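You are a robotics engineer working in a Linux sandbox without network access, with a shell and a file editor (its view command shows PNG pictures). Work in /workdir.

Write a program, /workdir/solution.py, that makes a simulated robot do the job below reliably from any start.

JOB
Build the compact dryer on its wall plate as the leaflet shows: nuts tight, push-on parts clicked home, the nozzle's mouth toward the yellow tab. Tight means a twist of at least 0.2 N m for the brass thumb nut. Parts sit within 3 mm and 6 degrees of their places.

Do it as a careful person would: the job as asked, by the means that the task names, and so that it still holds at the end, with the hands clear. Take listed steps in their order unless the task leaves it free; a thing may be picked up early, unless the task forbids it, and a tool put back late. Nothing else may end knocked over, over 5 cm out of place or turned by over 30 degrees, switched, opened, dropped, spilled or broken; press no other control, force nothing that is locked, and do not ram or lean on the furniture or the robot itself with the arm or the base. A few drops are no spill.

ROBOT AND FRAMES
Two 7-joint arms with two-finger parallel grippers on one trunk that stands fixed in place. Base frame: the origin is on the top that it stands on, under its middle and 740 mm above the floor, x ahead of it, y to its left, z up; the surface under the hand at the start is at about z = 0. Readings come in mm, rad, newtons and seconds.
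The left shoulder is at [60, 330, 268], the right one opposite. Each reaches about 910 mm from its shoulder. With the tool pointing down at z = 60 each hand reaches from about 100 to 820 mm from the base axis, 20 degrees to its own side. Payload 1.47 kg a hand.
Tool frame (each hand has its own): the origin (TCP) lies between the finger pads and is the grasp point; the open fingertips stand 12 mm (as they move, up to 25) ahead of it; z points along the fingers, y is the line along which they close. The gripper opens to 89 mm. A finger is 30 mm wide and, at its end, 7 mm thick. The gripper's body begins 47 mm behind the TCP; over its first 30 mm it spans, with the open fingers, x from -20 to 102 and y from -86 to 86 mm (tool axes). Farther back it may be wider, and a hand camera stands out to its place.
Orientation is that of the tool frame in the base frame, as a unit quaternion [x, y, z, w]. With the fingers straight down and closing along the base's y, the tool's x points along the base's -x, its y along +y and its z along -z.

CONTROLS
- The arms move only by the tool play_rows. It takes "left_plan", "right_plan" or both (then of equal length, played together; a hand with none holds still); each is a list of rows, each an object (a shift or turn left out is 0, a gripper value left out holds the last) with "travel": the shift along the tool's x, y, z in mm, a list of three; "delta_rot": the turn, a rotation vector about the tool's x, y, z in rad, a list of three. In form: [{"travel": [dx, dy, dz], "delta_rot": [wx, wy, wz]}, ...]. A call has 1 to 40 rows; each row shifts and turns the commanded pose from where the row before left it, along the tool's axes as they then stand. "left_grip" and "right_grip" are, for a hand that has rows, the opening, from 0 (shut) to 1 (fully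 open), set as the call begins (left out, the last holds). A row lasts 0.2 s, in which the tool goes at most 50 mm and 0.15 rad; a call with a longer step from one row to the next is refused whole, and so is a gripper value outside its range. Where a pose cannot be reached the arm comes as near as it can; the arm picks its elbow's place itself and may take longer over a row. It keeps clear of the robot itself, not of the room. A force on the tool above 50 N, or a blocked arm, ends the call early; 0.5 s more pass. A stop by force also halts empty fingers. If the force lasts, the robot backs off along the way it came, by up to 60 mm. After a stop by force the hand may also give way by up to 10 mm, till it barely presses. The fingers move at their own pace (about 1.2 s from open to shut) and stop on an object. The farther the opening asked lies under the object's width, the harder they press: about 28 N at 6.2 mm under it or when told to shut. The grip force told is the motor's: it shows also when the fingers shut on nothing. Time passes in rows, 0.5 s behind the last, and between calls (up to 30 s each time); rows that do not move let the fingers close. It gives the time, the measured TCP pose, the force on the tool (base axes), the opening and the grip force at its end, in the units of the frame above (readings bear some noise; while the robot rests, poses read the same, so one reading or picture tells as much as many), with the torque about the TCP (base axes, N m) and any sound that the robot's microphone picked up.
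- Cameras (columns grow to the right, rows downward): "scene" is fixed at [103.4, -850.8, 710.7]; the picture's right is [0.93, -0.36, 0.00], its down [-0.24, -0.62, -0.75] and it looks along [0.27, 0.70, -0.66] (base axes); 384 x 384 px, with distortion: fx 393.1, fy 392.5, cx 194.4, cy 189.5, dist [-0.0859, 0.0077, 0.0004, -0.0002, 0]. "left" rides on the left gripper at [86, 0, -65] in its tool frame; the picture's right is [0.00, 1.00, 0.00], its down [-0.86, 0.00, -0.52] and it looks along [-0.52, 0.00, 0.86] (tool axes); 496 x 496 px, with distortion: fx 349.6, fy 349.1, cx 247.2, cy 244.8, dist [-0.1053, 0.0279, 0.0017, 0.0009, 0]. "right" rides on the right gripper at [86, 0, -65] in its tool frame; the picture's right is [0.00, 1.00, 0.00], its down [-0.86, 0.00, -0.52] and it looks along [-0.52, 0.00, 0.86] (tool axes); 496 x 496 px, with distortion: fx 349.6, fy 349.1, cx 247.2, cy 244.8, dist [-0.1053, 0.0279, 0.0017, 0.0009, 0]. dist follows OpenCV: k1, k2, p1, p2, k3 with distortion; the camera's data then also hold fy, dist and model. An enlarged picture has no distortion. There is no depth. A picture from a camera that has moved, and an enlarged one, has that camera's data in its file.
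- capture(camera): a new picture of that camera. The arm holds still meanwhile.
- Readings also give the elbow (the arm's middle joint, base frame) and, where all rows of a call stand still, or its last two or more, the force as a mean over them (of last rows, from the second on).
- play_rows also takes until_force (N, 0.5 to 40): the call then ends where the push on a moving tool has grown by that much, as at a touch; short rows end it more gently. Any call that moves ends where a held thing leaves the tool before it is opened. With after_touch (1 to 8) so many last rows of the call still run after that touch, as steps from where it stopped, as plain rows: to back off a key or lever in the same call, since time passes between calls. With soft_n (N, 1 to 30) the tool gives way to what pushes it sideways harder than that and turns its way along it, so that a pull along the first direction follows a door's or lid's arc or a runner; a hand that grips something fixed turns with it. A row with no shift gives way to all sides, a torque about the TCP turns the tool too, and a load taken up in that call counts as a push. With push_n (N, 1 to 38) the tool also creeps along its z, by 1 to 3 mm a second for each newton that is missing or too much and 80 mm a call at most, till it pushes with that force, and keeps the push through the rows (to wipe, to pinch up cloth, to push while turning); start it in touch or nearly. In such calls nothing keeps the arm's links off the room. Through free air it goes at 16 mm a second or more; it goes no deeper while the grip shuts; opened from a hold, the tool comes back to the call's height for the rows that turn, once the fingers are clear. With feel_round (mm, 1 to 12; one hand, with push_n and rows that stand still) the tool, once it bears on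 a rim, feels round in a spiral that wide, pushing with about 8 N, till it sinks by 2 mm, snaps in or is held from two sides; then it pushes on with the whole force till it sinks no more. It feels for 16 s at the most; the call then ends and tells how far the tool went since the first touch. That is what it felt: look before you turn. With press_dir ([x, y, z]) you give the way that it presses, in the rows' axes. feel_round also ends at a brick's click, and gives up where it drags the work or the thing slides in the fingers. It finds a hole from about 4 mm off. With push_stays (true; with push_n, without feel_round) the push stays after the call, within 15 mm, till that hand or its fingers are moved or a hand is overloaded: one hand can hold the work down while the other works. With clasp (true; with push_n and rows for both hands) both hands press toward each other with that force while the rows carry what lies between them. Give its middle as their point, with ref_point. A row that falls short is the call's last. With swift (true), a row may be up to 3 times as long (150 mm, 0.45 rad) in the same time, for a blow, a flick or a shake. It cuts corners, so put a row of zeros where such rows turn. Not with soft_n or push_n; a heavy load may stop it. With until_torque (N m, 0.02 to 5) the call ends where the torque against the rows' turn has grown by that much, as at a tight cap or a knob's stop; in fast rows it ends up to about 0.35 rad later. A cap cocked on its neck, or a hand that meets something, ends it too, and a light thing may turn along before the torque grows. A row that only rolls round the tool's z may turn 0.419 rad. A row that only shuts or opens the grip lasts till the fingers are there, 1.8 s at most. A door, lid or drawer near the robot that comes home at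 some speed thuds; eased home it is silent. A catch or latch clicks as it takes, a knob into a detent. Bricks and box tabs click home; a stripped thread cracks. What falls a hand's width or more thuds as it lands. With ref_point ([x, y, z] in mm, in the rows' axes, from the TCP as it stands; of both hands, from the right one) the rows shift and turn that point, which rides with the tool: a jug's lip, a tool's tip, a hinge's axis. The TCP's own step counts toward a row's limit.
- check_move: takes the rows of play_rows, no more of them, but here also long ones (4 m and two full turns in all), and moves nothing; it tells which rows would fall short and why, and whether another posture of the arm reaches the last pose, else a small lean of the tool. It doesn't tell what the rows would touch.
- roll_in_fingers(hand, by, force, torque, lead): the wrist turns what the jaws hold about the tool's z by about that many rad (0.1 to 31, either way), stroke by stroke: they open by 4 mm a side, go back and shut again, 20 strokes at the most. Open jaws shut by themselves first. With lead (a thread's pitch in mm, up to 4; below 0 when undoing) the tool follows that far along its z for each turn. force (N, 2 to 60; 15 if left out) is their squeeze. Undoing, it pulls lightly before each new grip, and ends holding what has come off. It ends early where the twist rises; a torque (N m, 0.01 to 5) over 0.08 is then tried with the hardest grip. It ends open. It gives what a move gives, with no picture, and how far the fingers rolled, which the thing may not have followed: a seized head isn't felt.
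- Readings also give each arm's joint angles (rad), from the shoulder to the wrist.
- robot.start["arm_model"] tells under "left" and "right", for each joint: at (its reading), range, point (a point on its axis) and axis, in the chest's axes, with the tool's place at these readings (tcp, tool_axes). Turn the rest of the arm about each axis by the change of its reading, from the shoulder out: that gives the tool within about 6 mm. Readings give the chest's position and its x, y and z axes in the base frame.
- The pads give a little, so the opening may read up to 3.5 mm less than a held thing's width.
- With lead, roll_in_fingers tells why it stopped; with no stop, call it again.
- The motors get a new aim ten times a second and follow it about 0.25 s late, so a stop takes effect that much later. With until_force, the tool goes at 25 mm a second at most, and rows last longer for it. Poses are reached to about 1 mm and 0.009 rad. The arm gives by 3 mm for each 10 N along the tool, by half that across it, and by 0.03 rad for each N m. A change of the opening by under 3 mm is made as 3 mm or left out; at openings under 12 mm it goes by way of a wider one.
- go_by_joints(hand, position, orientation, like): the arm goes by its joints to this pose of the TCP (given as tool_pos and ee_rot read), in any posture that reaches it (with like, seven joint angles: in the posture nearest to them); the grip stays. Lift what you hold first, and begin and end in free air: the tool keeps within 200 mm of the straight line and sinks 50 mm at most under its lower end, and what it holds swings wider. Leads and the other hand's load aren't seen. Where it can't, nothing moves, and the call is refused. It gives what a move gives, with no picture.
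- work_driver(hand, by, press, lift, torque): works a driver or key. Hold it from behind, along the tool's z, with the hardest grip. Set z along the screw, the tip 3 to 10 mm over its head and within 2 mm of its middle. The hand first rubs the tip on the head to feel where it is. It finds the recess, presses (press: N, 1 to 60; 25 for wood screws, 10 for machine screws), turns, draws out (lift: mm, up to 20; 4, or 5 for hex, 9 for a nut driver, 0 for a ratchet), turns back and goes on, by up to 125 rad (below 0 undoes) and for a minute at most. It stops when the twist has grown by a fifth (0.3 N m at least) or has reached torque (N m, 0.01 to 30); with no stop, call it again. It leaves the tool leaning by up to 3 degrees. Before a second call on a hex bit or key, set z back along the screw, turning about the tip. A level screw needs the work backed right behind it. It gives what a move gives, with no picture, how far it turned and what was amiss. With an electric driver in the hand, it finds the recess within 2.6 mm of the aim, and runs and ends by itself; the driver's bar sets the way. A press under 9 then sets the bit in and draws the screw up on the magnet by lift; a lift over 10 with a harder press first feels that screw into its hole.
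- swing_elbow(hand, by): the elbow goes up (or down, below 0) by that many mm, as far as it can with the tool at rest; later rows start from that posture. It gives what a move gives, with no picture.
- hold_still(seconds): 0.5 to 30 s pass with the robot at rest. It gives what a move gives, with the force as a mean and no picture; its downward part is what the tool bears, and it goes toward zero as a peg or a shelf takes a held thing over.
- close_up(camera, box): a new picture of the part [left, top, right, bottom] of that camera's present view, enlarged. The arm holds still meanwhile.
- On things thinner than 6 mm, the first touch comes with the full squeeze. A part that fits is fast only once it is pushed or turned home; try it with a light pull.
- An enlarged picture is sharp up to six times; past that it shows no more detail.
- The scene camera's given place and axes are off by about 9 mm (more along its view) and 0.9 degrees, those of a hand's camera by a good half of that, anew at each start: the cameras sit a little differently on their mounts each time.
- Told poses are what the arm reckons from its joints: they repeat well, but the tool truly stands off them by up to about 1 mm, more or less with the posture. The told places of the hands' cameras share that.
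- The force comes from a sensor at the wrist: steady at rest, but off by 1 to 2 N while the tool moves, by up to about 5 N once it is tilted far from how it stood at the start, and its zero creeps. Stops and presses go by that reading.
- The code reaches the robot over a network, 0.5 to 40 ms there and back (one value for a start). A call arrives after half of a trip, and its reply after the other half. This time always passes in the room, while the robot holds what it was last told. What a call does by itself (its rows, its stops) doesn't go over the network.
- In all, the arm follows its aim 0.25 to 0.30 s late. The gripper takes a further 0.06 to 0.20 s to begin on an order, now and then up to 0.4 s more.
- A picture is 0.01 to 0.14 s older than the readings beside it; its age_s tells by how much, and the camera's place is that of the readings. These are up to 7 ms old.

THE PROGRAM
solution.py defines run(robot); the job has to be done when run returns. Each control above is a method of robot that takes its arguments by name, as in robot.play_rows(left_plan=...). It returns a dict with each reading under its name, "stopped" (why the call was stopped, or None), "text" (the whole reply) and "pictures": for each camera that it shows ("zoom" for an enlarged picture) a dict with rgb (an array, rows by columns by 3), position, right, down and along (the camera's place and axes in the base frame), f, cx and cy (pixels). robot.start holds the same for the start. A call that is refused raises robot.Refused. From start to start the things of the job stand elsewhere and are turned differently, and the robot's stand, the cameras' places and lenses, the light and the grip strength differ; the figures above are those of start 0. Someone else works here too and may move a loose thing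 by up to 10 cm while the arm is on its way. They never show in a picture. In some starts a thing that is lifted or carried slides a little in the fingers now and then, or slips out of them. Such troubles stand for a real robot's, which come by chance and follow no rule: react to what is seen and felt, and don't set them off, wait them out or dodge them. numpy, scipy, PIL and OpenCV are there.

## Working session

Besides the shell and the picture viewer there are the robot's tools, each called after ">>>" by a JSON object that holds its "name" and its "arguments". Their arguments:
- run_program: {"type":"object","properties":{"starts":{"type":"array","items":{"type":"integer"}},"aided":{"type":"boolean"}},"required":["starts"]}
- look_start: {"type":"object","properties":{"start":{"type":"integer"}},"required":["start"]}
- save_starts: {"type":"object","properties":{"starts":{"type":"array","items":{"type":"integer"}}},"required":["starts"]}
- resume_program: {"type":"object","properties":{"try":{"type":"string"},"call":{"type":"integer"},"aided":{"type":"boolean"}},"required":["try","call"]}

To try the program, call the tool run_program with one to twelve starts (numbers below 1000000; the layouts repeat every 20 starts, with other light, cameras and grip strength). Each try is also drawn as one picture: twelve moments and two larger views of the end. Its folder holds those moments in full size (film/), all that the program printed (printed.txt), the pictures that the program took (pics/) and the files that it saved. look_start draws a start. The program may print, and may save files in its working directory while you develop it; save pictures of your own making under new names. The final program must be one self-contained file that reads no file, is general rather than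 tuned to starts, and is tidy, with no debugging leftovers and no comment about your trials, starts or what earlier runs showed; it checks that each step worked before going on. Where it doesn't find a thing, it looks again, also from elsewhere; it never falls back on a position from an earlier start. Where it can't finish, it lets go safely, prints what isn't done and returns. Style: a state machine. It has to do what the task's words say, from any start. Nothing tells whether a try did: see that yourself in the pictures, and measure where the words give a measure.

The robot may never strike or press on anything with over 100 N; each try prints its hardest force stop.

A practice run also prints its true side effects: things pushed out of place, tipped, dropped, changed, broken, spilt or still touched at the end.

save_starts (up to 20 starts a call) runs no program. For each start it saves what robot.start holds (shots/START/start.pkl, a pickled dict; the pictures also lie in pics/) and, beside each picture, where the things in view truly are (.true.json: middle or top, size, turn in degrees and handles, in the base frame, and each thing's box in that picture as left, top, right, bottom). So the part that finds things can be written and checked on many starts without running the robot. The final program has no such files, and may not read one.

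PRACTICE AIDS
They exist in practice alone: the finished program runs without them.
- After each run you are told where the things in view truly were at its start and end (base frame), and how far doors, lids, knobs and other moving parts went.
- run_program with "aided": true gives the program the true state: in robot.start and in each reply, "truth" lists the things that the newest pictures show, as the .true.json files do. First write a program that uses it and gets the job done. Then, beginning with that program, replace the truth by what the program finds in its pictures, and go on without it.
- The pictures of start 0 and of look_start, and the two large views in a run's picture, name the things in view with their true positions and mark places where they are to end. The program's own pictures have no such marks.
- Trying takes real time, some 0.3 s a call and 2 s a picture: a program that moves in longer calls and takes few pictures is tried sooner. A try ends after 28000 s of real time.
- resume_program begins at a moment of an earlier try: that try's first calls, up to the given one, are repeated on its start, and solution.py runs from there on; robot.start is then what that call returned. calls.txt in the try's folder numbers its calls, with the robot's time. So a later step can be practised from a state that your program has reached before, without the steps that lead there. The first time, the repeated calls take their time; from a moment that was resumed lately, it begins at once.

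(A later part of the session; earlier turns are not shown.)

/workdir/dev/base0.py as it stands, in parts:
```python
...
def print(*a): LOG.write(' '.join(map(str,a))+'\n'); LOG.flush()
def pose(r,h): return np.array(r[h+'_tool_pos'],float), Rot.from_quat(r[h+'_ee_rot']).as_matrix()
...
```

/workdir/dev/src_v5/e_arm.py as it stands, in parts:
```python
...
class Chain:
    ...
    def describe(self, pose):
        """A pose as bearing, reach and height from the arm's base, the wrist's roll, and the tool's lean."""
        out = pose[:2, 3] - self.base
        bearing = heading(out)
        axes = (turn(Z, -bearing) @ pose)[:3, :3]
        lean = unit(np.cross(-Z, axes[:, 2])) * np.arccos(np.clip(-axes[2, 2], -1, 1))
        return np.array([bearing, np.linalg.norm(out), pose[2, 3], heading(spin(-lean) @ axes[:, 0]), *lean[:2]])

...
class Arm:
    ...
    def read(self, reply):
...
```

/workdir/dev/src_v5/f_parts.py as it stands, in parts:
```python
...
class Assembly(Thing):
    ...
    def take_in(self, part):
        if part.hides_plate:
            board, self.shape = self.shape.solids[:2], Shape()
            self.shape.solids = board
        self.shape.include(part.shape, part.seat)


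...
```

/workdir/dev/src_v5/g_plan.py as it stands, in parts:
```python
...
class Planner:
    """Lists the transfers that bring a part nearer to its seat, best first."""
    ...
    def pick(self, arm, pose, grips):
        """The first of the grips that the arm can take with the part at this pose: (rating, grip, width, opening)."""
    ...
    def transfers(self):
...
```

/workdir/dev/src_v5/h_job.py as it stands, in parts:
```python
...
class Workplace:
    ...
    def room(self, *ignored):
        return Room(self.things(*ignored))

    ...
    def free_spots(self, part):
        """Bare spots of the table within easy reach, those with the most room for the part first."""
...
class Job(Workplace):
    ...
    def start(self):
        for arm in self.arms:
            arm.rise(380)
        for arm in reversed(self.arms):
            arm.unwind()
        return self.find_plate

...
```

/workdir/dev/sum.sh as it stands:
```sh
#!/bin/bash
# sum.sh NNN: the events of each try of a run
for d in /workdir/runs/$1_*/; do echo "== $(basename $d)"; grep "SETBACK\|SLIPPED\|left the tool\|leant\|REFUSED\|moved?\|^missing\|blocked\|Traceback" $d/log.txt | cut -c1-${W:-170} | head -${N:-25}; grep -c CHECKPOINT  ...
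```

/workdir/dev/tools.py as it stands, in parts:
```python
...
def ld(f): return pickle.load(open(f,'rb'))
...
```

>>> {"name": "run_program", "arguments": {"starts": [94,95,96,97,99,80,82,87,89,92], "aided": true}}

```text
start 94: the program ran to its end; ended at 3053 s after 1620 calls; force stops 0; side effects: none; picture: runs/027_start94/film.png
truly, at the start (base frame, mm): white capacitor middle [314.0, -144.0, 26.0], turned 64.0 degrees; fan motor middle [283.0, -78.0, 27.0], turned -5.0 degrees; black fan housing middle [528.0, -344.0, 30.0], turned 174.0 degrees; blue timer middle [378.0, -83.0, 14.0], turned -164.0 degrees; green terminal block middle [467.0, -52.0, 8.0], turned -51.0 degrees; orange fan middle [412.0, -168.0, 11.0], turned 0.0 degrees; brass thumb nut middle [194.0, 64.0, 10.0], turned -74.0 degrees; brass thumb nut middle [387.0, -266.0, 10.0], turned -117.0 degrees; yellow air filter middle [129.0, -109.0, 9.0], turned 66.0 degrees; brown heater middle [305.0, 254.0, 20.0], turned -4.0 degrees; white dryer cover middle [295.0, 463.0, 56.0], turned 169.0 degrees; air nozzle middle [156.0, 203.0, 21.0], turned -43.0 degrees; teal button cap middle [500.0, 38.0, 10.0], turned -128.0 degrees; dryer wall plate middle [357.0, 90.0, 41.0], turned -90.0 degrees; dryer leaflet middle [639.0, 40.0, 133.0], turned -90.0 degrees
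truly, at the end (base frame, mm): white dryer cover middle [365.0, 90.0, 60.0], turned -90.0 degrees; air nozzle middle [303.0, -177.0, 26.0], turned -64.0 degrees; teal button cap middle [317.0, 148.0, 111.0], turned -136.0 degrees; white valve head middle [415.0, 640.0, 26.0], turned -90.0 degrees; blue valve knob middle [330.0, 659.0, 8.0], turned -90.0 degrees; blue valve knob middle [330.0, 727.0, 8.0], turned -90.0 degrees; orange flow limiter middle [255.0, 640.0, 9.0], turned -90.0 degrees; blue valve knob middle [330.0, 795.0, 8.0], turned -90.0 degrees
Not fitted: nozzle (the nozzle was not found).

start 95: the program ran to its end; ended at 1230 s after 580 calls; force stops 0; side effects: none; picture: runs/027_start95/film.png
truly, at the start (base frame, mm): white capacitor middle [292.0, -126.0, 26.0], turned -81.0 degrees; fan motor middle [305.0, -314.0, 27.0], turned -116.0 degrees; black fan housing middle [585.0, -296.0, 30.0], turned -154.0 degrees; blue timer middle [461.0, -113.0, 14.0], turned -5.0 degrees; red fuse carrier middle [203.0, 26.0, 7.0], turned 91.0 degrees; brass thumb nut middle [217.0, -136.0, 10.0], turned 110.0 degrees; yellow air filter middle [290.0, -197.0, 9.0], turned -170.0 degrees; brown heater middle [163.0, 210.0, 20.0], turned 102.0 degrees; white dryer cover middle [516.0, 459.0, 56.0], turned -42.0 degrees; air nozzle middle [222.0, 376.0, 21.0], turned -142.0 degrees; teal button cap middle [490.0, -50.0, 10.0], turned 104.0 degrees; dryer wall plate middle [357.0, 90.0, 41.0], turned -90.0 degrees; dryer leaflet middle [639.0, 40.0, 133.0], turned -90.0 degrees
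truly, at the end (base frame, mm): white dryer cover middle [365.0, 90.0, 60.0], turned -90.0 degrees; air nozzle middle [312.0, 91.0, 122.0], turned -91.0 degrees; teal button cap middle [317.0, 148.0, 111.0], turned 81.0 degrees; white valve head middle [415.0, 640.0, 26.0], turned -90.0 degrees; white valve head middle [415.0, 690.0, 26.0], turned -90.0 degrees; blue valve knob middle [330.0, 659.0, 8.0], turned -90.0 degrees; white valve head middle [415.0, 740.0, 26.0], turned -90.0 degrees; blue valve knob middle [330.0, 727.0, 8.0], turned -90.0 degrees; orange flow limiter middle [255.0, 640.0, 9.0], turned -90.0 degrees; green flow limiter middle [255.0, 690.0, 9.0], turned -90.0 degrees; white valve head middle [415.0, 790.0, 26.0], turned -90.0 degrees; orange flow limiter middle [255.0, 740.0, 9.0], turned -90.0 degrees; blue valve knob middle [330.0, 795.0, 8.0], turned -90.0 degrees
The dryer is built.

start 96: the program ran to its end; ended at 1660 s after 776 calls; force stops 0; side effects: none; picture: runs/027_start96/film.png
truly, at the start (base frame, mm): white capacitor middle [259.0, -246.0, 26.0], turned 97.0 degrees; fan motor middle [117.0, 51.0, 27.0], turned -114.0 degrees; black fan housing middle [468.0, -194.0, 30.0], turned -93.0 degrees; blue timer middle [444.0, -87.0, 14.0], turned -74.0 degrees; green terminal block middle [254.0, -181.0, 8.0], turned 143.0 degrees; red fuse carrier middle [242.0, 439.0, 7.0], turned -120.0 degrees; orange fan middle [348.0, -120.0, 11.0], turned 34.0 degrees; brass thumb nut middle [348.0, -316.0, 10.0], turned 121.0 degrees; brass thumb nut middle [229.0, -68.0, 10.0], turned -67.0 degrees; yellow air filter middle [427.0, -389.0, 9.0], turned -131.0 degrees; brown heater middle [307.0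, 287.0, 20.0], turned 76.0 degrees; white dryer cover middle [493.0, 431.0, 56.0], turned -83.0 degrees; air nozzle middle [156.0, 139.0, 21.0], turned 166.0 degrees; teal button cap middle [430.0, 259.0, 10.0], turned -72.0 degrees; dryer leaflet middle [647.0, -43.0, 133.0], turned -91.0 degrees; dryer wall plate middle [357.0, 90.0, 41.0], turned -90.0 degrees
truly, at the end (base frame, mm): white dryer cover middle [365.0, 91.0, 60.0], turned -90.0 degrees; air nozzle middle [312.0, 91.0, 121.0], turned -89.0 degrees; teal button cap middle [317.0, 149.0, 111.0], turned -164.0 degrees; white valve head middle [415.0, 640.0, 26.0], turned -90.0 degrees; orange flow limiter middle [255.0, 640.0, 9.0], turned -90.0 degrees; green flow limiter middle [255.0, 690.0, 9.0], turned -90.0 degrees
The dryer is built.

start 97: the program ran to its end; ended at 1632 s after 1191 calls; force stops 0; side effects: none; picture: runs/027_start97/film.png
truly, at the start (base frame, mm): white capacitor middle [452.0, 52.0, 26.0], turned 157.0 degrees; fan motor middle [67.0, -171.0, 27.0], turned -142.0 degrees; black fan housing middle [397.0, -189.0, 30.0], turned -99.0 degrees; blue timer middle [368.0, -60.0, 14.0], turned -141.0 degrees; green terminal block middle [87.0, -66.0, 8.0], turned -142.0 degrees; red fuse carrier middle [166.0, 411.0, 7.0], turned 16.0 degrees; brass thumb nut middle [144.0, 76.0, 10.0], turned 101.0 degrees; yellow air filter middle [479.0, -346.0, 9.0], turned -22.0 degrees; brown heater middle [411.0, 320.0, 20.0], turned -128.0 degrees; white dryer cover middle [404.0, 508.0, 56.0], turned 177.0 degrees; air nozzle middle [301.0, 300.0, 21.0], turned 79.0 degrees; teal button cap middle [164.0, 162.0, 10.0], turned -5.0 degrees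; dryer wall plate middle [307.0, 90.0, 41.0], turned -90.0 degrees; dryer leaflet middle [589.0, 40.0, 133.0], turned -90.0 degrees
truly, at the end (base frame, mm): white capacitor middle [303.0, 24.0, 30.0], turned 163.0 degrees; black fan housing middle [342.0, 112.0, 54.0], turned -90.0 degrees; blue timer middle [363.0, 22.0, 25.0], turned -90.0 degrees; green terminal block middle [255.0, 30.0, 18.0], turned 90.0 degrees; red fuse carrier middle [265.0, 152.0, 20.0], turned -90.0 degrees; orange fan middle [351.0, 112.0, 53.0], turned -90.0 degrees; brass thumb nut middle [144.0, 76.0, 10.0], turned 101.0 degrees; brass thumb nut middle [84.0, -247.0, 10.0], turned -34.0 degrees; yellow air filter middle [479.0, -346.0, 9.0], turned -22.0 degrees; brown heater middle [411.0, 320.0, 20.0], turned -128.0 degrees; white dryer cover middle [404.0, 508.0, 56.0], turned 177.0 degrees; air nozzle middle [301.0, 300.0, 21.0], turned 79.0 degrees; teal button cap middle [164.0, 162.0, 10.0], turned -5.0 degrees; white valve head middle [365.0, 690.0, 26.0], turned -90.0 degrees; blue valve knob middle [280.0, 659.0, 8.0], turned -90.0 degrees; orange flow limiter middle [205.0, 640.0, 9.0], turned -90.0 degrees
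Not fitted: thumb nut, thumb nut, heater, air filter, cover, button cap, nozzle (there is no way to carry the thumb nut).

start 99: the program ran to its end; ended at 282 s after 193 calls; force stops 0; side effects: none; picture: runs/027_start99/film.png
truly, at the start (base frame, mm): white capacitor middle [331.0, -255.0, 26.0], turned -74.0 degrees; fan motor middle [216.0, -246.0, 27.0], turned -31.0 degrees; black fan housing middle [520.0, -415.0, 30.0], turned 177.0 degrees; blue timer middle [258.0, 143.0, 14.0], turned 170.0 degrees; red fuse carrier middle [230.0, 243.0, 7.0], turned -148.0 degrees; orange fan middle [352.0, -390.0, 11.0], turned -138.0 degrees; brass thumb nut middle [191.0, -151.0, 10.0], turned -74.0 degrees; brass thumb nut middle [443.0, -282.0, 10.0], turned 32.0 degrees; yellow air filter middle [231.0, -423.0, 9.0], turned 178.0 degrees; brown heater middle [431.0, 122.0, 20.0], turned 155.0 degrees; white dryer cover middle [490.0, 289.0, 56.0], turned 179.0 degrees; air nozzle middle [121.0, 47.0, 21.0], turned -170.0 degrees; teal button cap middle [325.0, -175.0, 10.0], turned 169.0 degrees; dryer leaflet middle [593.0, -64.0, 133.0], turned -91.0 degrees; dryer wall plate middle [307.0, -10.0, 41.0], turned -90.0 degrees
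truly, at the end (base frame, mm): white capacitor middle [331.0, -255.0, 26.0], turned -74.0 degrees; fan motor middle [216.0, -246.0, 27.0], turned -31.0 degrees; black fan housing middle [520.0, -415.0, 30.0], turned 177.0 degrees; blue timer middle [258.0, 143.0, 14.0], turned 170.0 degrees; red fuse carrier middle [265.0, 52.0, 20.0], turned 90.0 degrees; orange fan middle [352.0, -390.0, 11.0], turned -138.0 degrees; brass thumb nut middle [191.0, -151.0, 10.0], turned -74.0 degrees; brass thumb nut middle [443.0, -282.0, 10.0], turned 32.0 degrees; yellow air filter middle [231.0, -423.0, 9.0], turned 178.0 degrees; brown heater middle [431.0, 122.0, 20.0], turned 155.0 degrees; white dryer cover middle [490.0, 290.0, 56.0], turned 179.0 degrees; air nozzle middle [121.0, 47.0, 21.0], turned -170.0 degrees; teal button cap middle [325.0, -175.0, 10.0], turned 169.0 degrees; white valve head middle [365.0, 640.0, 26.0], turned -90.0 degrees; white valve head middle [365.0, 690.0, 26.0], turned -90.0 degrees; white valve head middle [365.0, 590.0, 26.0], turned -90.0 degrees
Not fitted: terminal block, timer, motor, capacitor, fan, fan housing, thumb nut, thumb nut, heater, air filter, cover, button cap, nozzle (no hand reaches the terminal block).

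start 80: the program ran to its end; ended at 1351 s after 635 calls; force stops 0; side effects: none; picture: runs/027_start80/film.png
truly, at the start (base frame, mm): white capacitor middle [221.0, 101.0, 26.0], turned 28.0 degrees; fan motor middle [200.0, -96.0, 27.0], turned -135.0 degrees; black fan housing middle [416.0, -355.0, 30.0], turned -86.0 degrees; blue timer middle [449.0, -188.0, 14.0], turned -110.0 degrees; green terminal block middle [269.0, -299.0, 8.0], turned -158.0 degrees; red fuse carrier middle [319.0, 163.0, 7.0], turned 101.0 degrees; orange fan middle [261.0, -195.0, 11.0], turned 77.0 degrees; brass thumb nut middle [160.0, -446.0, 10.0], turned -14.0 degrees; brass thumb nut middle [175.0, -338.0, 10.0], turned -63.0 degrees; yellow air filter middle [346.0, -515.0, 9.0], turned 54.0 degrees; brown heater middle [451.0, 199.0, 20.0], turned 18.0 degrees; white dryer cover middle [488.0, 377.0, 56.0], turned -75.0 degrees; air nozzle middle [214.0, 234.0, 21.0], turned 109.0 degrees; dryer wall plate middle [357.0, -10.0, 41.0], turned -90.0 degrees; dryer leaflet middle [633.0, -42.0, 133.0], turned -88.0 degrees
truly, at the end (base frame, mm): white dryer cover middle [365.0, -10.0, 60.0], turned -90.0 degrees; air nozzle middle [312.0, -9.0, 121.0], turned -93.0 degrees; teal button cap middle [317.0, 49.0, 111.0], turned -3.0 degrees; white valve head middle [415.0, 640.0, 26.0], turned -90.0 degrees; white valve head middle [415.0, 590.0, 26.0], turned -90.0 degrees; white valve head middle [415.0, 540.0, 26.0], turned -90.0 degrees; green flow limiter middle [255.0, 590.0, 9.0], turned -90.0 degrees; blue valve knob middle [330.0, 559.0, 8.0], turned -90.0 degrees; orange flow limiter middle [255.0, 540.0, 9.0], turned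 -90.0 degrees
The dryer is built.

start 82: the program ran to its end; ended at 1435 s after 688 calls; force stops 0; side effects: none; picture: runs/027_start82/film.png
truly, at the start (base frame, mm): white capacitor middle [511.0, 184.0, 26.0], turned -77.0 degrees; fan motor middle [424.0, -438.0, 27.0], turned -150.0 degrees; black fan housing middle [473.0, -243.0, 30.0], turned 88.0 degrees; blue timer middle [454.0, -125.0, 14.0], turned -93.0 degrees; green terminal block middle [236.0, -228.0, 8.0], turned 68.0 degrees; red fuse carrier middle [186.0, 235.0, 7.0], turned 7.0 degrees; orange fan middle [77.0, -154.0, 11.0], turned -49.0 degrees; brass thumb nut middle [499.0, 49.0, 10.0], turned 143.0 degrees; brass thumb nut middle [500.0, -340.0, 10.0], turned -91.0 degrees; yellow air filter middle [356.0, -208.0, 9.0], turned 71.0 degrees; brown heater middle [432.0, 261.0, 39.0], turned -81.0 degrees; white dryer cover middle [480.0, 430.0, 56.0], turned 126.0 degrees; air nozzle middle [258.0, 437.0, 21.0], turned 157.0 degrees; teal button cap middle [325.0, 179.0, 10.0], turned -91.0 degrees; dryer wall plate middle [357.0, 40.0, 41.0], turned -90.0 degrees; dryer leaflet middle [641.0, -30.0, 133.0], turned -90.0 degrees
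truly, at the end (base frame, mm): white dryer cover middle [364.0, 41.0, 60.0], turned -90.0 degrees; air nozzle middle [311.0, 41.0, 122.0], turned -89.0 degrees; teal button cap middle [316.0, 99.0, 111.0], turned -118.0 degrees; white valve head middle [415.0, 640.0, 26.0], turned -90.0 degrees; white valve head middle [415.0, 690.0, 26.0], turned -90.0 degrees; white valve head middle [415.0, 590.0, 26.0], turned -90.0 degrees; white valve head middle [415.0, 740.0, 26.0], turned -90.0 degrees; blue valve knob middle [330.0, 609.0, 8.0], turned -90.0 degrees; orange flow limiter middle [255.0, 590.0, 9.0], turned -90.0 degrees
The dryer is built.

start 87: the program ran to its end; ended at 1239 s after 596 calls; force stops 0; side effects: none; picture: runs/027_start87/film.png
truly, at the start (base frame, mm): white capacitor middle [202.0, 98.0, 26.0], turned 1.0 degrees; fan motor middle [254.0, -82.0, 27.0], turned 17.0 degrees; black fan housing middle [502.0, -92.0, 30.0], turned -104.0 degrees; blue timer middle [128.0, -118.0, 14.0], turned 155.0 degrees; red fuse carrier middle [207.0, 182.0, 7.0], turned -116.0 degrees; orange fan middle [339.0, -24.0, 11.0], turned 115.0 degrees; brass thumb nut middle [433.0, -213.0, 10.0], turned -17.0 degrees; brass thumb nut middle [419.0, 15.0, 10.0], turned 165.0 degrees; yellow air filter middle [320.0, -290.0, 9.0], turned -90.0 degrees; brown heater middle [436.0, 332.0, 20.0], turned -109.0 degrees; white dryer cover middle [461.0, 577.0, 56.0], turned -3.0 degrees; air nozzle middle [250.0, 487.0, 21.0], turned -104.0 degrees; teal button cap middle [340.0, 389.0, 10.0], turned -50.0 degrees; dryer leaflet middle [620.0, 218.0, 133.0], turned -89.0 degrees; dryer wall plate middle [357.0, 190.0, 41.0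], turned -90.0 degrees
truly, at the end (base frame, mm): white dryer cover middle [365.0, 190.0, 60.0], turned -90.0 degrees; air nozzle middle [312.0, 191.0, 122.0], turned -89.0 degrees; teal button cap middle [317.0, 248.0, 111.0], turned -57.0 degrees; white valve head middle [415.0, 740.0, 26.0], turned -90.0 degrees
The dryer is built.

start 89: the program ran to its end; ended at 1508 s after 722 calls; force stops 0; side effects: none; picture: runs/027_start89/film.png
truly, at the start (base frame, mm): white capacitor middle [508.0, -122.0, 26.0], turned -151.0 degrees; fan motor middle [235.0, -287.0, 27.0], turned -97.0 degrees; black fan housing middle [570.0, -461.0, 30.0], turned -92.0 degrees; blue timer middle [378.0, -302.0, 14.0], turned 132.0 degrees; green terminal block middle [194.0, -358.0, 8.0], turned 15.0 degrees; red fuse carrier middle [303.0, 252.0, 7.0], turned -121.0 degrees; orange fan middle [400.0, -456.0, 11.0], turned -9.0 degrees; brass thumb nut middle [430.0, -360.0, 10.0], turned -101.0 degrees; brass thumb nut middle [165.0, -147.0, 10.0], turned 98.0 degrees; yellow air filter middle [291.0, -418.0, 9.0], turned 100.0 degrees; brown heater middle [480.0, 83.0, 20.0], turned -155.0 degrees; white dryer cover middle [482.0, 283.0, 56.0], turned 40.0 degrees; air nozzle middle [142.0, 164.0, 21.0], turned -36.0 degrees; teal button cap middle [308.0, 114.0, 10.0], turned 129.0 degrees; dryer wall plate middle [357.0, -110.0, 41.0], turned -90.0 degrees; dryer leaflet middle [639.0, -160.0, 133.0], turned -90.0 degrees
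truly, at the end (base frame, mm): white dryer cover middle [365.0, -109.0, 60.0], turned -90.0 degrees; air nozzle middle [312.0, -110.0, 122.0], turned -88.0 degrees; teal button cap middle [317.0, -52.0, 111.0], turned 107.0 degrees; blue valve knob middle [330.0, 595.0, 8.0], turned -90.0 degrees; blue valve knob middle [330.0, 527.0, 8.0], turned -90.0 degrees
The dryer is built.

start 92: the program ran to its end; ended at 1352 s after 661 calls; force stops 0; side effects: none; picture: runs/027_start92/film.png
truly, at the start (base frame, mm): white capacitor middle [308.0, -292.0, 26.0], turned 127.0 degrees; fan motor middle [407.0, -177.0, 27.0], turned 112.0 degrees; black fan housing middle [444.0, -294.0, 30.0], turned -94.0 degrees; blue timer middle [374.0, -452.0, 14.0], turned -153.0 degrees; green terminal block middle [550.0, -321.0, 8.0], turned 20.0 degrees; red fuse carrier middle [498.0, 198.0, 7.0], turned 98.0 degrees; orange fan middle [267.0, -203.0, 11.0], turned -40.0 degrees; brass thumb nut middle [218.0, -398.0, 10.0], turned -154.0 degrees; brass thumb nut middle [618.0, -290.0, 10.0], turned -7.0 degrees; yellow air filter middle [294.0, -468.0, 9.0], turned -4.0 degrees; brown heater middle [307.0, 175.0, 20.0], turned 114.0 degrees; white dryer cover middle [514.0, 340.0, 56.0], turned -13.0 degrees; air nozzle middle [161.0, 200.0, 21.0], turned -167.0 degrees; teal button cap middle [492.0, 133.0, 10.0], turned 10.0 degrees; dryer wall plate middle [357.0, -10.0, 41.0], turned -90.0 degrees; dryer leaflet middle [634.0, -20.0, 133.0], turned -92.0 degrees
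truly, at the end (base frame, mm): white dryer cover middle [365.0, -10.0, 60.0], turned -90.0 degrees; air nozzle middle [312.0, -9.0, 121.0], turned -89.0 degrees; teal button cap middle [317.0, 49.0, 111.0], turned -66.0 degrees; white valve head middle [415.0, 640.0, 26.0], turned -90.0 degrees; white valve head middle [415.0, 690.0, 26.0], turned -90.0 degrees; white valve head middle [415.0, 590.0, 26.0], turned -90.0 degrees; blue valve knob middle [330.0, 627.0, 8.0], turned -90.0 degrees; blue valve knob middle [330.0, 695.0, 8.0], turned -90.0 degrees; orange flow limiter middle [255.0, 640.0, 9.0], turned -90.0 degrees; white valve head middle [415.0, 540.0, 26.0], turned -90.0 degrees; green flow limiter middle [255.0, 590.0, 9.0], turned -90.0 degrees; blue valve knob middle [330.0, 559.0, 8.0], turned -90.0 degrees; orange flow limiter middle [255.0, 540.0, 9.0], turned -90.0 degrees
The dryer is built.
```

```bash
cd /workdir; N=14 W=190 dev/sum.sh 027
```

```text
== 027_start80
missing []
SLIPPED
SETBACK there is no way to carry the heater wall 831 cpu 112 TRUE [451.0, 200.0, 20.0] [111.0]
15
== 027_start82
missing []
SETBACK the left arm did not get there: it fell short wall 259 cpu 39 TRUE [411.0, -36.0, 30.0] [90.0]
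  #468 t910.0 play r plan=9 [471.3, 72.4, 127.4] F [-0.7, -0.7, -1.3] w 12.7 e501 heard: thud | stopped in row 8 (right hand): the held thing left the tool; the commanded pose is now the mea
SETBACK the right arm did not get there: stopped in row 8 (right hand): the held thing left the tool; the commanded pose is now the measured one wall 855 cpu 165 TRUE [487.0, 61.0, 10.0] [12
SLIPPED
15
== 027_start87
missing []
SETBACK the terminal block has moved wall 231 cpu 36
SETBACK the heater is not where it was wall 730 cpu 72 TRUE [460.0, -43.0, 39.0] [-133.0]
15
== 027_start89
missing []
SETBACK the heater is not where it was wall 882 cpu 112 TRUE [320.0, -319.0, 39.0] [103.0]
15
== 027_start92
missing []
SETBACK the capacitor is not where it was wall 276 cpu 39 TRUE [308.0, -292.0, 26.0] [127.0]
SETBACK the heater is not where it was wall 927 cpu 144 TRUE [331.0, -197.0, 39.0] [159.0]
15
== 027_start94
missing []
SLIPPED
SETBACK the terminal block is not where it was wall 310 cpu 77 TRUE [469.0, -46.0, 14.0] [-14.0]
  #269 t493.7 play l plan=10 [303.3, 30.4, 78.1] F [-0.4, -0.4, -0.3] w 20.1 e561 J[ 2.1 -0.  -1.2  2.5 -0.   0.6  0.9] stopped in row 10 (left hand): the held thing left the tool; the comma
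SETBACK the left arm did not get there: stopped in row 10 (left hand): the held thing left the tool; the commanded pose is now the measured one wall 671 cpu 195 TRUE [328.0, 24.0, 24.0] [100
SLIPPED
SLIPPED
SETBACK the heater is not where it was wall 1218 cpu 286 TRUE [244.0, -120.0, 39.0] [13.0]
  #663 t1471.9 play l plan=9 [297.2, -14.5, 173.6] F [-0.2, -0.4, -0.1] w 28.5 e565 stopped in row 9 (left hand): the held thing left the tool; the commanded pose is now the measured one
SETBACK the left arm did not get there: stopped in row 9 (left hand): the held thing left the tool; the commanded pose is now the measured one wall 1317 cpu 335 TRUE [280.0, -57.0, 39.0] [7.
SETBACK there is no way to carry the nozzle wall 1430 cpu 356 TRUE [156.0, 201.0, 21.0] [-38.0]
  #821 t1723.4 play r plan=14 [179.9, 116.1, 102.6] F [-0.1, -0.6, 0.2] w 42.0 e559 J[ 0.3  0.1  1.   2.6 -0.2  0.2  0.1] stopped in row 10 (right hand): the held thing left the tool; the co
SETBACK the right arm did not get there: stopped in row 10 (right hand): the held thing left the tool; the commanded pose is now the measured one wall 1453 cpu 360 TRUE [110.0, 80.0, 21.0] [
SETBACK the nozzle is not where it was wall 1466 cpu 361 TRUE [109.0, 79.0, 21.0] [-23.0]
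14
== 027_start95
missing []
SETBACK the left hand can't rise wall 212 cpu 30 TRUE [459.0, -113.0, 21.0] [-135.0]
15
== 027_start96
missing []
SETBACK the fuse carrier has moved wall 130 cpu 23 TRUE [224.0, 512.0, 7.0] [-133.0]
  #165 t243.4 play l plan=11 [262.5, -167.6, 92.9] F [-0.1, -0.3, -1.0] w 19.9 e518 J[0.3 0.4 0.8 2.2 0.7 0.5 1. ] stopped in row 7 (left hand): the held thing left the tool; the commanded p
SETBACK the left arm did not get there: stopped in row 7 (left hand): the held thing left the tool; the commanded pose is now the measured one wall 189 cpu 29 TRUE [247.0, -178.0, 8.0] [121.
SETBACK the timer is not where it was wall 256 cpu 37 TRUE [451.0, -82.0, 21.0] [44.0]
  #358 t611.7 play l plan=9 [319.8, -131.9, 116.4] F [0.2, -0.1, -0.6] w 14.7 e513 J[ 0.3  0.5  0.9  1.9 -0.4  0.9  0.5] stopped in row 9 (left hand): the held thing left the tool; the comma
SETBACK the left arm did not get there: stopped in row 9 (left hand): the held thing left the tool; the commanded pose is now the measured one wall 741 cpu 192 TRUE [263.0, -187.0, 14.0] [-9
SETBACK the capacitor is not where it was wall 794 cpu 213 TRUE [270.0, -212.0, 26.0] [-111.0]
SETBACK the heater is not where it was wall 1128 cpu 238 TRUE [243.0, -139.0, 39.0] [21.0]
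15
== 027_start97
missing []
SLIPPED
SETBACK the terminal block is not where it was wall 245 cpu 50 TRUE [241.0, -144.0, 14.0] [-161.0]
SETBACK there is no way to carry the thumb nut wall 878 cpu 229 TRUE [144.0, 76.0, 10.0] [101.0] TRUE [84.0, -247.0, 10.0] [-34.0]
SETBACK there is no way to carry the thumb nut wall 931 cpu 240 TRUE [144.0, 76.0, 10.0] [101.0] TRUE [84.0, -247.0, 10.0] [-34.0]
SETBACK there is no way to carry the thumb nut wall 1056 cpu 298 TRUE [144.0, 76.0, 10.0] [101.0] TRUE [84.0, -247.0, 10.0] [-34.0]
SETBACK there is no way to carry the thumb nut wall 1129 cpu 330 TRUE [144.0, 76.0, 10.0] [101.0] TRUE [84.0, -247.0, 10.0] [-34.0]
SETBACK there is no way to carry the thumb nut wall 1160 cpu 340 TRUE [144.0, 76.0, 10.0] [101.0] TRUE [84.0, -247.0, 10.0] [-34.0]
SETBACK there is no way to carry the thumb nut wall 1234 cpu 371 TRUE [144.0, 76.0, 10.0] [101.0] TRUE [83.0, -247.0, 10.0] [-35.0]
SETBACK there is no way to carry the thumb nut wall 1312 cpu 404 TRUE [144.0, 76.0, 10.0] [101.0] TRUE [84.0, -247.0, 10.0] [-34.0]
SETBACK there is no way to carry the thumb nut wall 1347 cpu 417 TRUE [144.0, 76.0, 10.0] [101.0] TRUE [84.0, -247.0, 10.0] [-34.0]
SETBACK there is no way to carry the thumb nut wall 1436 cpu 453 TRUE [144.0, 76.0, 10.0] [101.0] TRUE [84.0, -247.0, 10.0] [-34.0]
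SETBACK there is no way to carry the thumb nut wall 1522 cpu 488 TRUE [144.0, 76.0, 10.0] [101.0] TRUE [84.0, -247.0, 10.0] [-34.0]
SETBACK there is no way to carry the thumb nut wall 1610 cpu 524 TRUE [144.0, 76.0, 10.0] [101.0] TRUE [84.0, -247.0, 10.0] [-34.0]
8
== 027_start99
missing []
SETBACK no hand reaches the terminal block wall 205 cpu 34
SETBACK no hand reaches the terminal block wall 212 cpu 36
SETBACK no hand reaches the terminal block wall 217 cpu 39
SETBACK no hand reaches the terminal block wall 226 cpu 41
SETBACK no hand reaches the terminal block wall 230 cpu 44
SETBACK no hand reaches the terminal block wall 234 cpu 46
SETBACK no hand reaches the terminal block wall 238 cpu 48
SETBACK no hand reaches the terminal block wall 241 cpu 51
SETBACK no hand reaches the terminal block wall 246 cpu 53
SETBACK no hand reaches the terminal block wall 250 cpu 55
SETBACK no hand reaches the terminal block wall 254 cpu 57
SETBACK no hand reaches the terminal block wall 258 cpu 60
SETBACK no hand reaches the terminal block wall 264 cpu 62
2
```

```bash
cd /workdir; grep "shows terminal" runs/027_start99/log.txt | head -5 | cut -c1-160; n=$(grep -n "CHECKPOINT" runs/027_start99/log.txt | tail -1 | cut -d: -f1); sed -n "$n,\$p" runs/027_start99/log.txt | head -14 | cut -c1-220; ls runs/027_start99/*.pkl
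```

```text
shows terminal block 1.11 0.88 0.96 [  29.12 -252.99    8.01] 0.0
CHECKPOINT 170 wall 200 cpu 32
STATE choose fuse carrier
  #171 check: right hand would fall short: row 18, 19, 20, 21, 22, 23, 24 (row 18: the arm would meet the robot's body; short by 57.0 mm and 0.0 rad; another posture of the arm reaches the last pose)
SETBACK no hand reaches the terminal block wall 205 cpu 34
STATE recover terminal block
STATE back_off terminal block
  #173 t241.9 play r plan=3 [266.9, 49.9, 153.4] F [-0.4, -0.5, 0.0] w 88.9 e562 J[ 0.1 -0.1  0.9  2.3  0.1  0.9 -0.6] 
STATE survey terminal block
STATE choose terminal block
  #174 check: right hand would fall short: row 18, 19, 20, 21, 22, 23, 24 (row 18: the arm would meet the robot's body; short by 57.0 mm and 0.0 rad; another posture of the arm reaches the last pose)
SETBACK no hand reaches the terminal block wall 212 cpu 36
STATE recover terminal block
STATE back_off terminal block
  #176 t245.5 play r plan=3 [267.0, 48.8, 218.7] F [-0.3, -0.6, 0.1] w 88.9 e562 J[ 0.1 -0.2  0.9  2.2  0.2  1.1 -0.6] 
runs/027_start99/ck_106.pkl
runs/027_start99/ck_170.pkl
runs/027_start99/start.pkl
```

```bash
cd /workdir; n=$(grep -n "SETBACK there is no" runs/027_start97/log.txt | head -1 | cut -d: -f1); sed -n "$((n-26)),$((n+14))p" runs/027_start97/log.txt | grep -v "^  miss\|^  ov\|^shows" | cut -c1-260; grep "^transfer thumb" runs/027_start97/log.txt | cut -c1-190; ls runs/027_start97/ck*
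```

```text
  #459 check: left hand would fall short: row 21, 22, 23 (row 21: the arm would meet the other arm; short by 8.0 mm and 0.0 rad; another posture of the arm reaches the last pose)
  #460 check: left hand would fall short: row 21, 22 (row 21: the arm would meet the other arm; short by 5.0 mm and 0.0 rad; another posture of the arm reaches the last pose)
  #462 t797.9 play l plan=12 [501.3, 447.1, 339.3] F [-0.6, -0.3, 0.4] w 88.5 e565 
  #463 t801.1 play l plan=12 [512.6, 162.9, 248.2] F [-0.3, -0.4, 0.5] w 88.5 e565 
  #464 t801.8 play l plan=1 [514.5, 163.2, 250.9] F [-0.5, -0.4, 0.4] w 88.5 e565 
  #465 t804.6 play l plan=11 [370.6, -72.5, 168.5] F [-0.3, -0.4, 0.1] w 88.5 e560 
  #466 t807.4 play l plan=11 [110.1, -200.2, 86.2] F [-0.5, -0.8, 0.3] w 88.5 e531 J[0.8 0.3 0.7 2.3 1.  0.2 1.5] 
transfer thumb nut left False 24.8 50.8 pick [-86.81 562.61  32.06 146.08  -0.34  -0.51] put [-73.09 458.51  32.06  40.18  -0.39   0.47] [ 180. -100.    0.]
STATE inspect thumb nut
inspect evidence 83.15 83.01 (np.float64(0.022292900649372192), np.float64(7.134065718369221))
inspect 3.05 0.0
STATE grasp thumb nut
  #468 t809.2 play l plan=1 grip=0.57 [103.5, -215.3, 65.7] F [-0.6, -0.4, 0.1] w 50.4 e515 
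  #469 t812.0 play l plan=11 until_force=6 [92.1, -234.6, 33.9] F [-0.6, -0.4, 0.1] w 50.4 e489 
grasp off 0.92 [ 1.57 -0.37 -0.02]
  #471 t813.9 play l plan=2 grip=0.14 [92.1, -234.6, 33.8] F [-0.8, -0.6, 0.0] w 24.9 e489 
STATE carry thumb nut
  #472 check: left hand would fall short: row 1, 2, 3, 4 (row 1: the arm would meet the robot's body; short by 11.0 mm and 0.0 rad; another posture of the arm reaches the last pose)
SETBACK there is no way to carry the thumb nut wall 878 cpu 229 TRUE [144.0, 76.0, 10.0] [101.0] TRUE [84.0, -247.0, 10.0] [-34.0]
STATE recover thumb nut
  #473 t815.0 play l plan=2 grip=0.14 [92.1, -234.6, 33.8] F [-0.7, -0.5, 0.0] w 24.9 e489 
STATE put_back thumb nut
  #474 t815.9 play l plan=2 until_force=2.5 [92.1, -234.7, 33.7] F [-0.5, -0.6, 0.4] w 24.9 e489 stopped in row 2 (left hand): FORCE
STATE back_off thumb nut
  #475 t817.1 play l plan=2 grip=0.37 [92.1, -234.7, 33.7] F [-0.7, -0.8, 0.0] w 32.8 e489 
  #477 t818.4 play l plan=3 [110.9, -202.5, 86.3] F [-0.9, -0.7, -0.1] w 32.8 e530 
STATE survey thumb nut
  #479 t821.5 play l plan=12 [368.2, -78.5, 170.7] F [-0.7, -0.4, 0.2] w 32.8 e559 
  #480 t824.6 play l plan=12 [520.2, 173.5, 256.6] F [-0.4, -0.3, 0.1] w 32.8 e565 
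  #481 t825.4 play l plan=1 [517.7, 174.9, 255.7] F [-0.3, -0.5, 0.3] w 32.8 e565 
  #482 t828.4 play l plan=12 [500.1, 452.8, 343.1] F [-0.8, 0.0, 0.1] w 32.8 e565 
transfer thumb nut left False 24.8 50.8 pick [-86.81 562.61  32.06 146.08  -0.34  -0.51] put [-73.09 458.51  32.06  40.18  -0.39   0.47] [ 180. -100.    0.]
transfer thumb nut right False 24.8 50.8 pick [73.52 94.98 32.06  0.32 -0.    0.61] put [ 63.66 265.98  32.06  39.64  -0.39   0.47] [ 180. -100.    0.]
transfer thumb nut left False 24.8 50.8 pick [-86.79 562.75  32.06 147.87  -0.32  -0.52] put [-73.09 458.51  32.06  40.18  -0.39   0.47] [ 180. -100.    0.]
transfer thumb nut left False 24.8 50.8 pick [-86.47 565.23  29.61 -42.49  -0.65  -0.71] put [-72.17 446.17  29.61 -90.25  -0.96   0.  ] [ 180. -100.    0.]
transfer thumb nut right False 24.8 50.8 pick [73.38 95.05 32.06 -5.41  0.06  0.61] put [ 63.63 266.07  32.06  38.73  -0.38   0.48] [ 180. -100.    0.]
transfer thumb nut right False 24.8 50.8 pick [72.87 95.34 32.06 -3.49  0.04  0.61] put [ 63.65 266.02  32.06  39.2   -0.39   0.47] [ 180. -100.    0.]
transfer thumb nut right False 24.8 50.8 pick [74.02 95.71 32.06  4.77 -0.05  0.61] put [ 63.65 266.02  32.06  39.2   -0.39   0.47] [ 180. -100.    0.]
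transfer thumb nut right False 24.8 50.8 pick [ 70.29 102.14  32.06 -16.9    0.18   0.58] put [ 64.6  271.87  32.06  37.7   -0.37   0.48] [ 180. -100.    0.]
transfer thumb nut right False 24.8 50.8 pick [73.3  95.09 32.06 -3.3   0.04  0.61] put [ 63.65 266.02  32.06  39.2   -0.39   0.47] [ 180. -100.    0.]
transfer thumb nut right False 24.8 50.8 pick [73.19 95.37 32.06  0.66 -0.01  0.61] put [ 63.65 266.02  32.06  39.2   -0.39   0.47] [ 180. -100.    0.]
transfer thumb nut right False 24.8 50.8 pick [73.05 95.29 32.06 -0.31  0.    0.61] put [ 63.65 266.02  32.06  39.2   -0.39   0.47] [ 180. -100.    0.]
runs/027_start97/ck_101.pkl
runs/027_start97/ck_169.pkl
runs/027_start97/ck_278.pkl
runs/027_start97/ck_327.pkl
runs/027_start97/ck_372.pkl
runs/027_start97/ck_390.pkl
runs/027_start97/ck_430.pkl
runs/027_start97/ck_454.pkl
```

```bash
cd /workdir; n=$(grep -n "SETBACK there is no" runs/027_start97/log.txt | sed -n 2p | cut -d: -f1); sed -n "$((n-22)),$((n+8))p" runs/027_start97/log.txt | grep -v "^  miss\|^  ov\|^shows" | cut -c1-260; grep "check:" runs/027_start97/log.txt | sed 's/.*check: \([a-z]*\).*(row [0-9]*: \([^;]*\);.*/\1 \2/' | sort | uniq -c; grep -B1 "SETBACK there is no" runs/027_start97/log.txt | grep -v SETBACK | cut -c1-170
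```

```text
  #501 check: left hand would fall short: row 18, 19, 20, 21 (row 18: the arm would meet the robot's body; short by 18.0 mm and 0.0 rad; another posture of the arm reaches the last pose)
  #503 t865.2 play r plan=14 [383.7, -368.1, 308.8] F [-0.3, -0.1, 0.7] w 88.8 e562 
  #504 t868.3 play r plan=13 [251.2, -203.4, 196.8] F [-0.5, -0.2, 0.4] w 88.8 e549 
  #505 t871.5 play r plan=13 [96.6, -202.7, 85.5] F [0.1, 0.0, 0.4] w 88.8 e543 J[ 0.5 -0.5  0.8  2.9  0.3  1.3 -0.3] 
transfer thumb nut right False 24.8 50.8 pick [73.52 94.98 32.06  0.32 -0.    0.61] put [ 63.66 265.98  32.06  39.64  -0.39   0.47] [ 180. -100.    0.]
STATE inspect thumb nut
inspect evidence 87.9 87.13 (np.float64(0.03117424677531743), np.float64(5.741780769300816))
inspect 0.43 0.0
STATE grasp thumb nut
  #507 t873.4 play r plan=1 grip=0.57 [92.7, -216.0, 64.7] F [-0.1, 0.1, 0.5] w 50.7 e545 J[ 0.5 -0.5  0.8  2.9  0.3  1.2 -0.3] 
  #508 t876.4 play r plan=11 until_force=6 [86.5, -237.5, 32.3] F [-0.1, 0.1, 0.6] w 50.7 e556 J[ 0.6 -0.4  0.8  3.   0.3  1.  -0.2] 
grasp off 0.93 [-0.15  0.58 -0.71]
  #510 t878.1 play r plan=2 grip=0.14 [86.5, -237.5, 32.4] F [-0.3, -0.1, 0.5] w 24.4 e556 J[ 0.6 -0.4  0.8  3.   0.3  1.  -0.2] 
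STATE carry thumb nut
  #511 check: right hand would fall short: row 1, 2, 3 (row 1: the arm would meet the robot's body; short by 13.0 mm and 0.0 rad; another posture of the arm reaches the last pose)
SETBACK there is no way to carry the thumb nut wall 931 cpu 240 TRUE [144.0, 76.0, 10.0] [101.0] TRUE [84.0, -247.0, 10.0] [-34.0]
STATE recover thumb nut
  #512 t879.1 play r plan=2 grip=0.14 [86.5, -237.5, 32.4] F [-0.5, 0.1, 0.4] w 24.4 e556 J[ 0.6 -0.4  0.8  3.   0.3  1.  -0.2] 
STATE put_back thumb nut
  #513 t880.1 play r plan=2 until_force=2.5 [86.6, -237.5, 32.4] F [-0.3, 0.0, 1.0] w 24.4 e556 J[ 0.6 -0.4  0.8  3.   0.3  1.  -0.2] stopped in row 2 (right hand): FORCE
STATE back_off thumb nut
  #514 t881.4 play r plan=2 grip=0.37 [86.5, -237.5, 32.3] F [-0.3, 0.0, 0.4] w 33.6 e556 J[ 0.6 -0.4  0.8  3.   0.3  1.  -0.2] 
  #516 t882.6 play r plan=3 [97.2, -202.5, 85.7] F [-0.1, -0.1, 0.3] w 33.6 e548 J[ 0.6 -0.5  0.7  2.9  0.2  1.3 -0.2] 
STATE survey thumb nut
      4 left the arm would meet the other arm
    365 left the arm would meet the robot's body
     30 right the arm would meet the robot's body
  #472 check: left hand would fall short: row 1, 2, 3, 4 (row 1: the arm would meet the robot's body; short by 11.0 mm and 0.0 rad; another posture of the arm reaches the
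--
  #511 check: right hand would fall short: row 1, 2, 3 (row 1: the arm would meet the robot's body; short by 13.0 mm and 0.0 rad; another posture of the arm reaches the l
--
  #598 check: left hand would fall short: row 1, 2, 3, 4, 5 (row 1: the arm would meet the robot's body; short by 11.0 mm and 0.0 rad; another posture of the arm reaches 
--
  #661 check: left hand would fall short: row 1, 2, 3 (row 1: the arm would meet the robot's body; short by 18.0 mm and 0.0 rad; another posture of the arm reaches the la
--
  #694 check: right hand would fall short: row 1, 2, 3 (row 1: the arm would meet the robot's body; short by 17.0 mm and 0.0 rad; another posture of the arm reaches the l
--
  #753 check: right hand would fall short: row 1, 2, 3 (row 1: the arm would meet the robot's body; short by 16.0 mm and 0.0 rad; another posture of the arm reaches the l
--
  #833 check: right hand would fall short: row 1, 2, 3 (row 1: the arm would meet the robot's body; short by 13.0 mm and 0.0 rad; another posture of the arm reaches the l
--
  #875 check: right hand would fall short: row 1, 2, 3 (row 1: the arm would meet the robot's body; short by 11.0 mm and 0.0 rad; another posture of the arm reaches the l
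--
  #959 check: right hand would fall short: row 1, 2, 3 (row 1: the arm would meet the robot's body; short by 15.0 mm and 0.0 rad; another posture of the arm reaches the l
--
  #1045 check: right hand would fall short: row 1, 2, 3 (row 1: the arm would meet the robot's body; short by 14.0 mm and 0.0 rad; another posture of the arm reaches the 
--
  #1129 check: right hand would fall short: row 1, 2, 3 (row 1: the arm would meet the robot's body; short by 15.0 mm and 0.0 rad; another posture of the arm reaches the 
```

View /workdir/runs/027_start97/film.png

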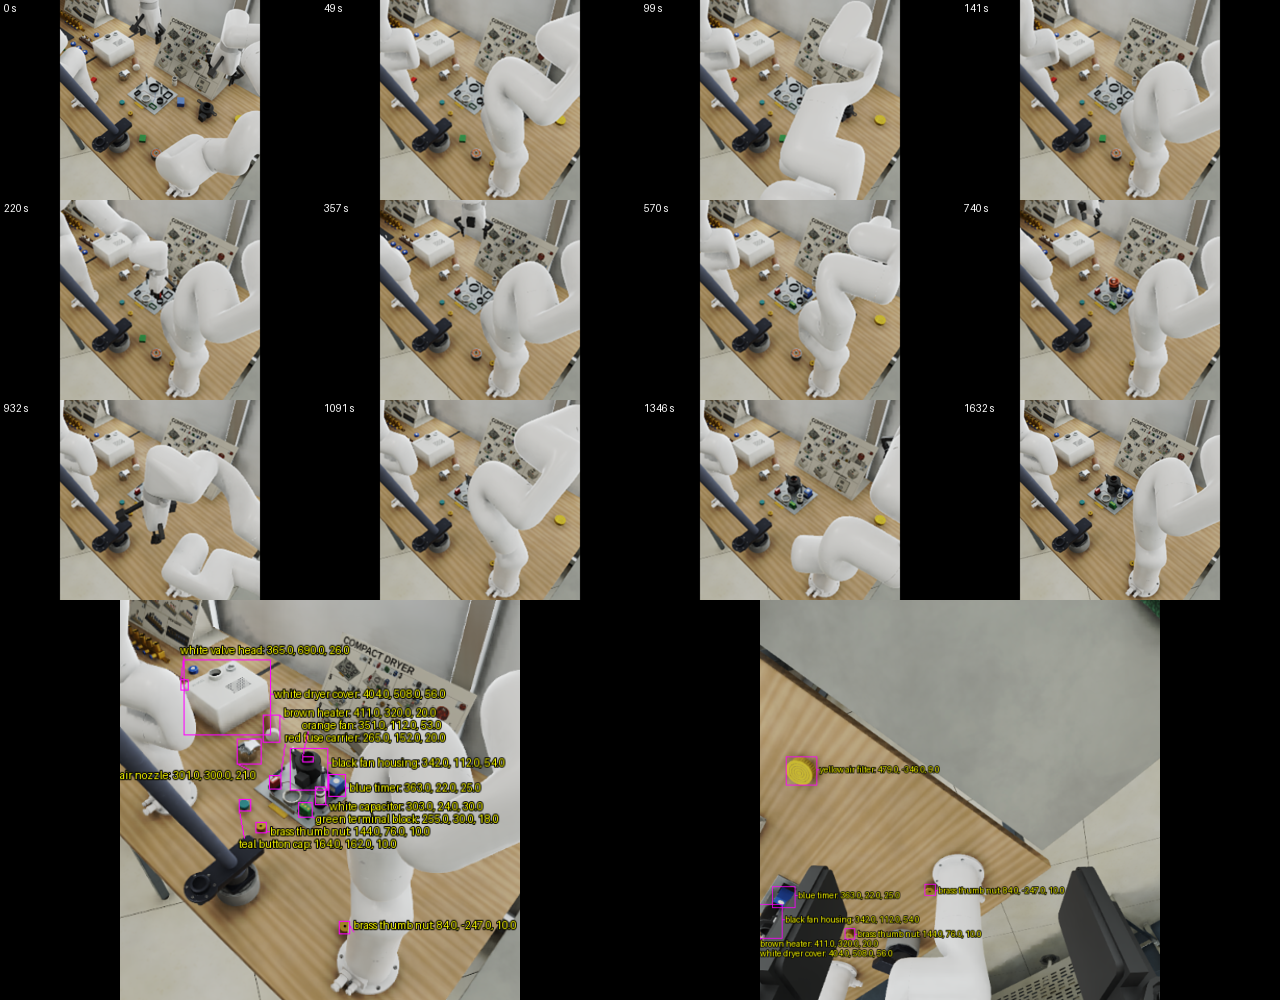

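```bash
cd /workdir; cat > dev/ck.py <<'E'
exec(open('/workdir/dev/data.py').read())
import time
def log(*a): pass
class R:
    Refused=KeyError
    def __init__(s,run): s.start=ld(f'/workdir/runs/{run}/start.pkl')
def from_ck(run,n):
    job=Job(R(run)); st=pickle.load(open(f'/workdir/runs/{run}/ck_{n}.pkl','rb'))
    for t,(p,f,l) in zip([job.plate,job.leaflet,*job.parts],st['things']):
        t.pose=p
        if isinstance(t,Part) and f: t.fitted,t.pose=True,None; job.plate.take_in(t)
    job.bare=st['bare']
    for a in job.arms: a.aim=a.pose=a.chain.aside; a.parked=True
    return job
E
cat > /tmp/t1.py <<'E'
exec(open('/workdir/dev/ck.py').read())
np.set_printoptions(precision=2,suppress=True,linewidth=160)
job=from_ck('027_start99',170); p=job.parts[1]
print(p.pose)
pl=Planner(job.arms,p,job.plate.pose@p.seat,job.room(p),job.free_spots(p))
for righting in (True,False):
  for arm in job.arms:
    for grips,up,merit in pl.grips(p.pose,righting):
        r=pl.pick(arm,p.pose,grips)
        if r: print(righting,arm.side,round(r[0],1),r[2:],arm.chain.describe(p.pose@r[1]),(p.pose@r[1])[:3,2])
for t in pl.transfers(): print(t.arm.side,t.arm.chain.describe(p.pose@t.grip))
E
python3 /tmp/t1.py; grep -l "terminal block" runs/027_start99/log.txt; grep -A1 "shows terminal" runs/027_start99/log.txt | head -2
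```

```text
[[   0.      0.89   -0.45   35.48]
 [  -0.     -0.45   -0.89 -240.52]
 [  -1.      0.      0.      8.01]
 [   0.      0.      0.      1.  ]]
False right -12.6 (np.float64(28.000000000000004), np.float64(35.0)) [117.98  95.44  31.86  35.03  -0.35   0.5 ] [ 0.51 -0.26 -0.82]
right [117.98  95.44  31.86  35.03  -0.35   0.5 ]
runs/027_start99/log.txt
shows terminal block 1.11 0.88 0.96 [  29.12 -252.99    8.01] 0.0
  ov012
```

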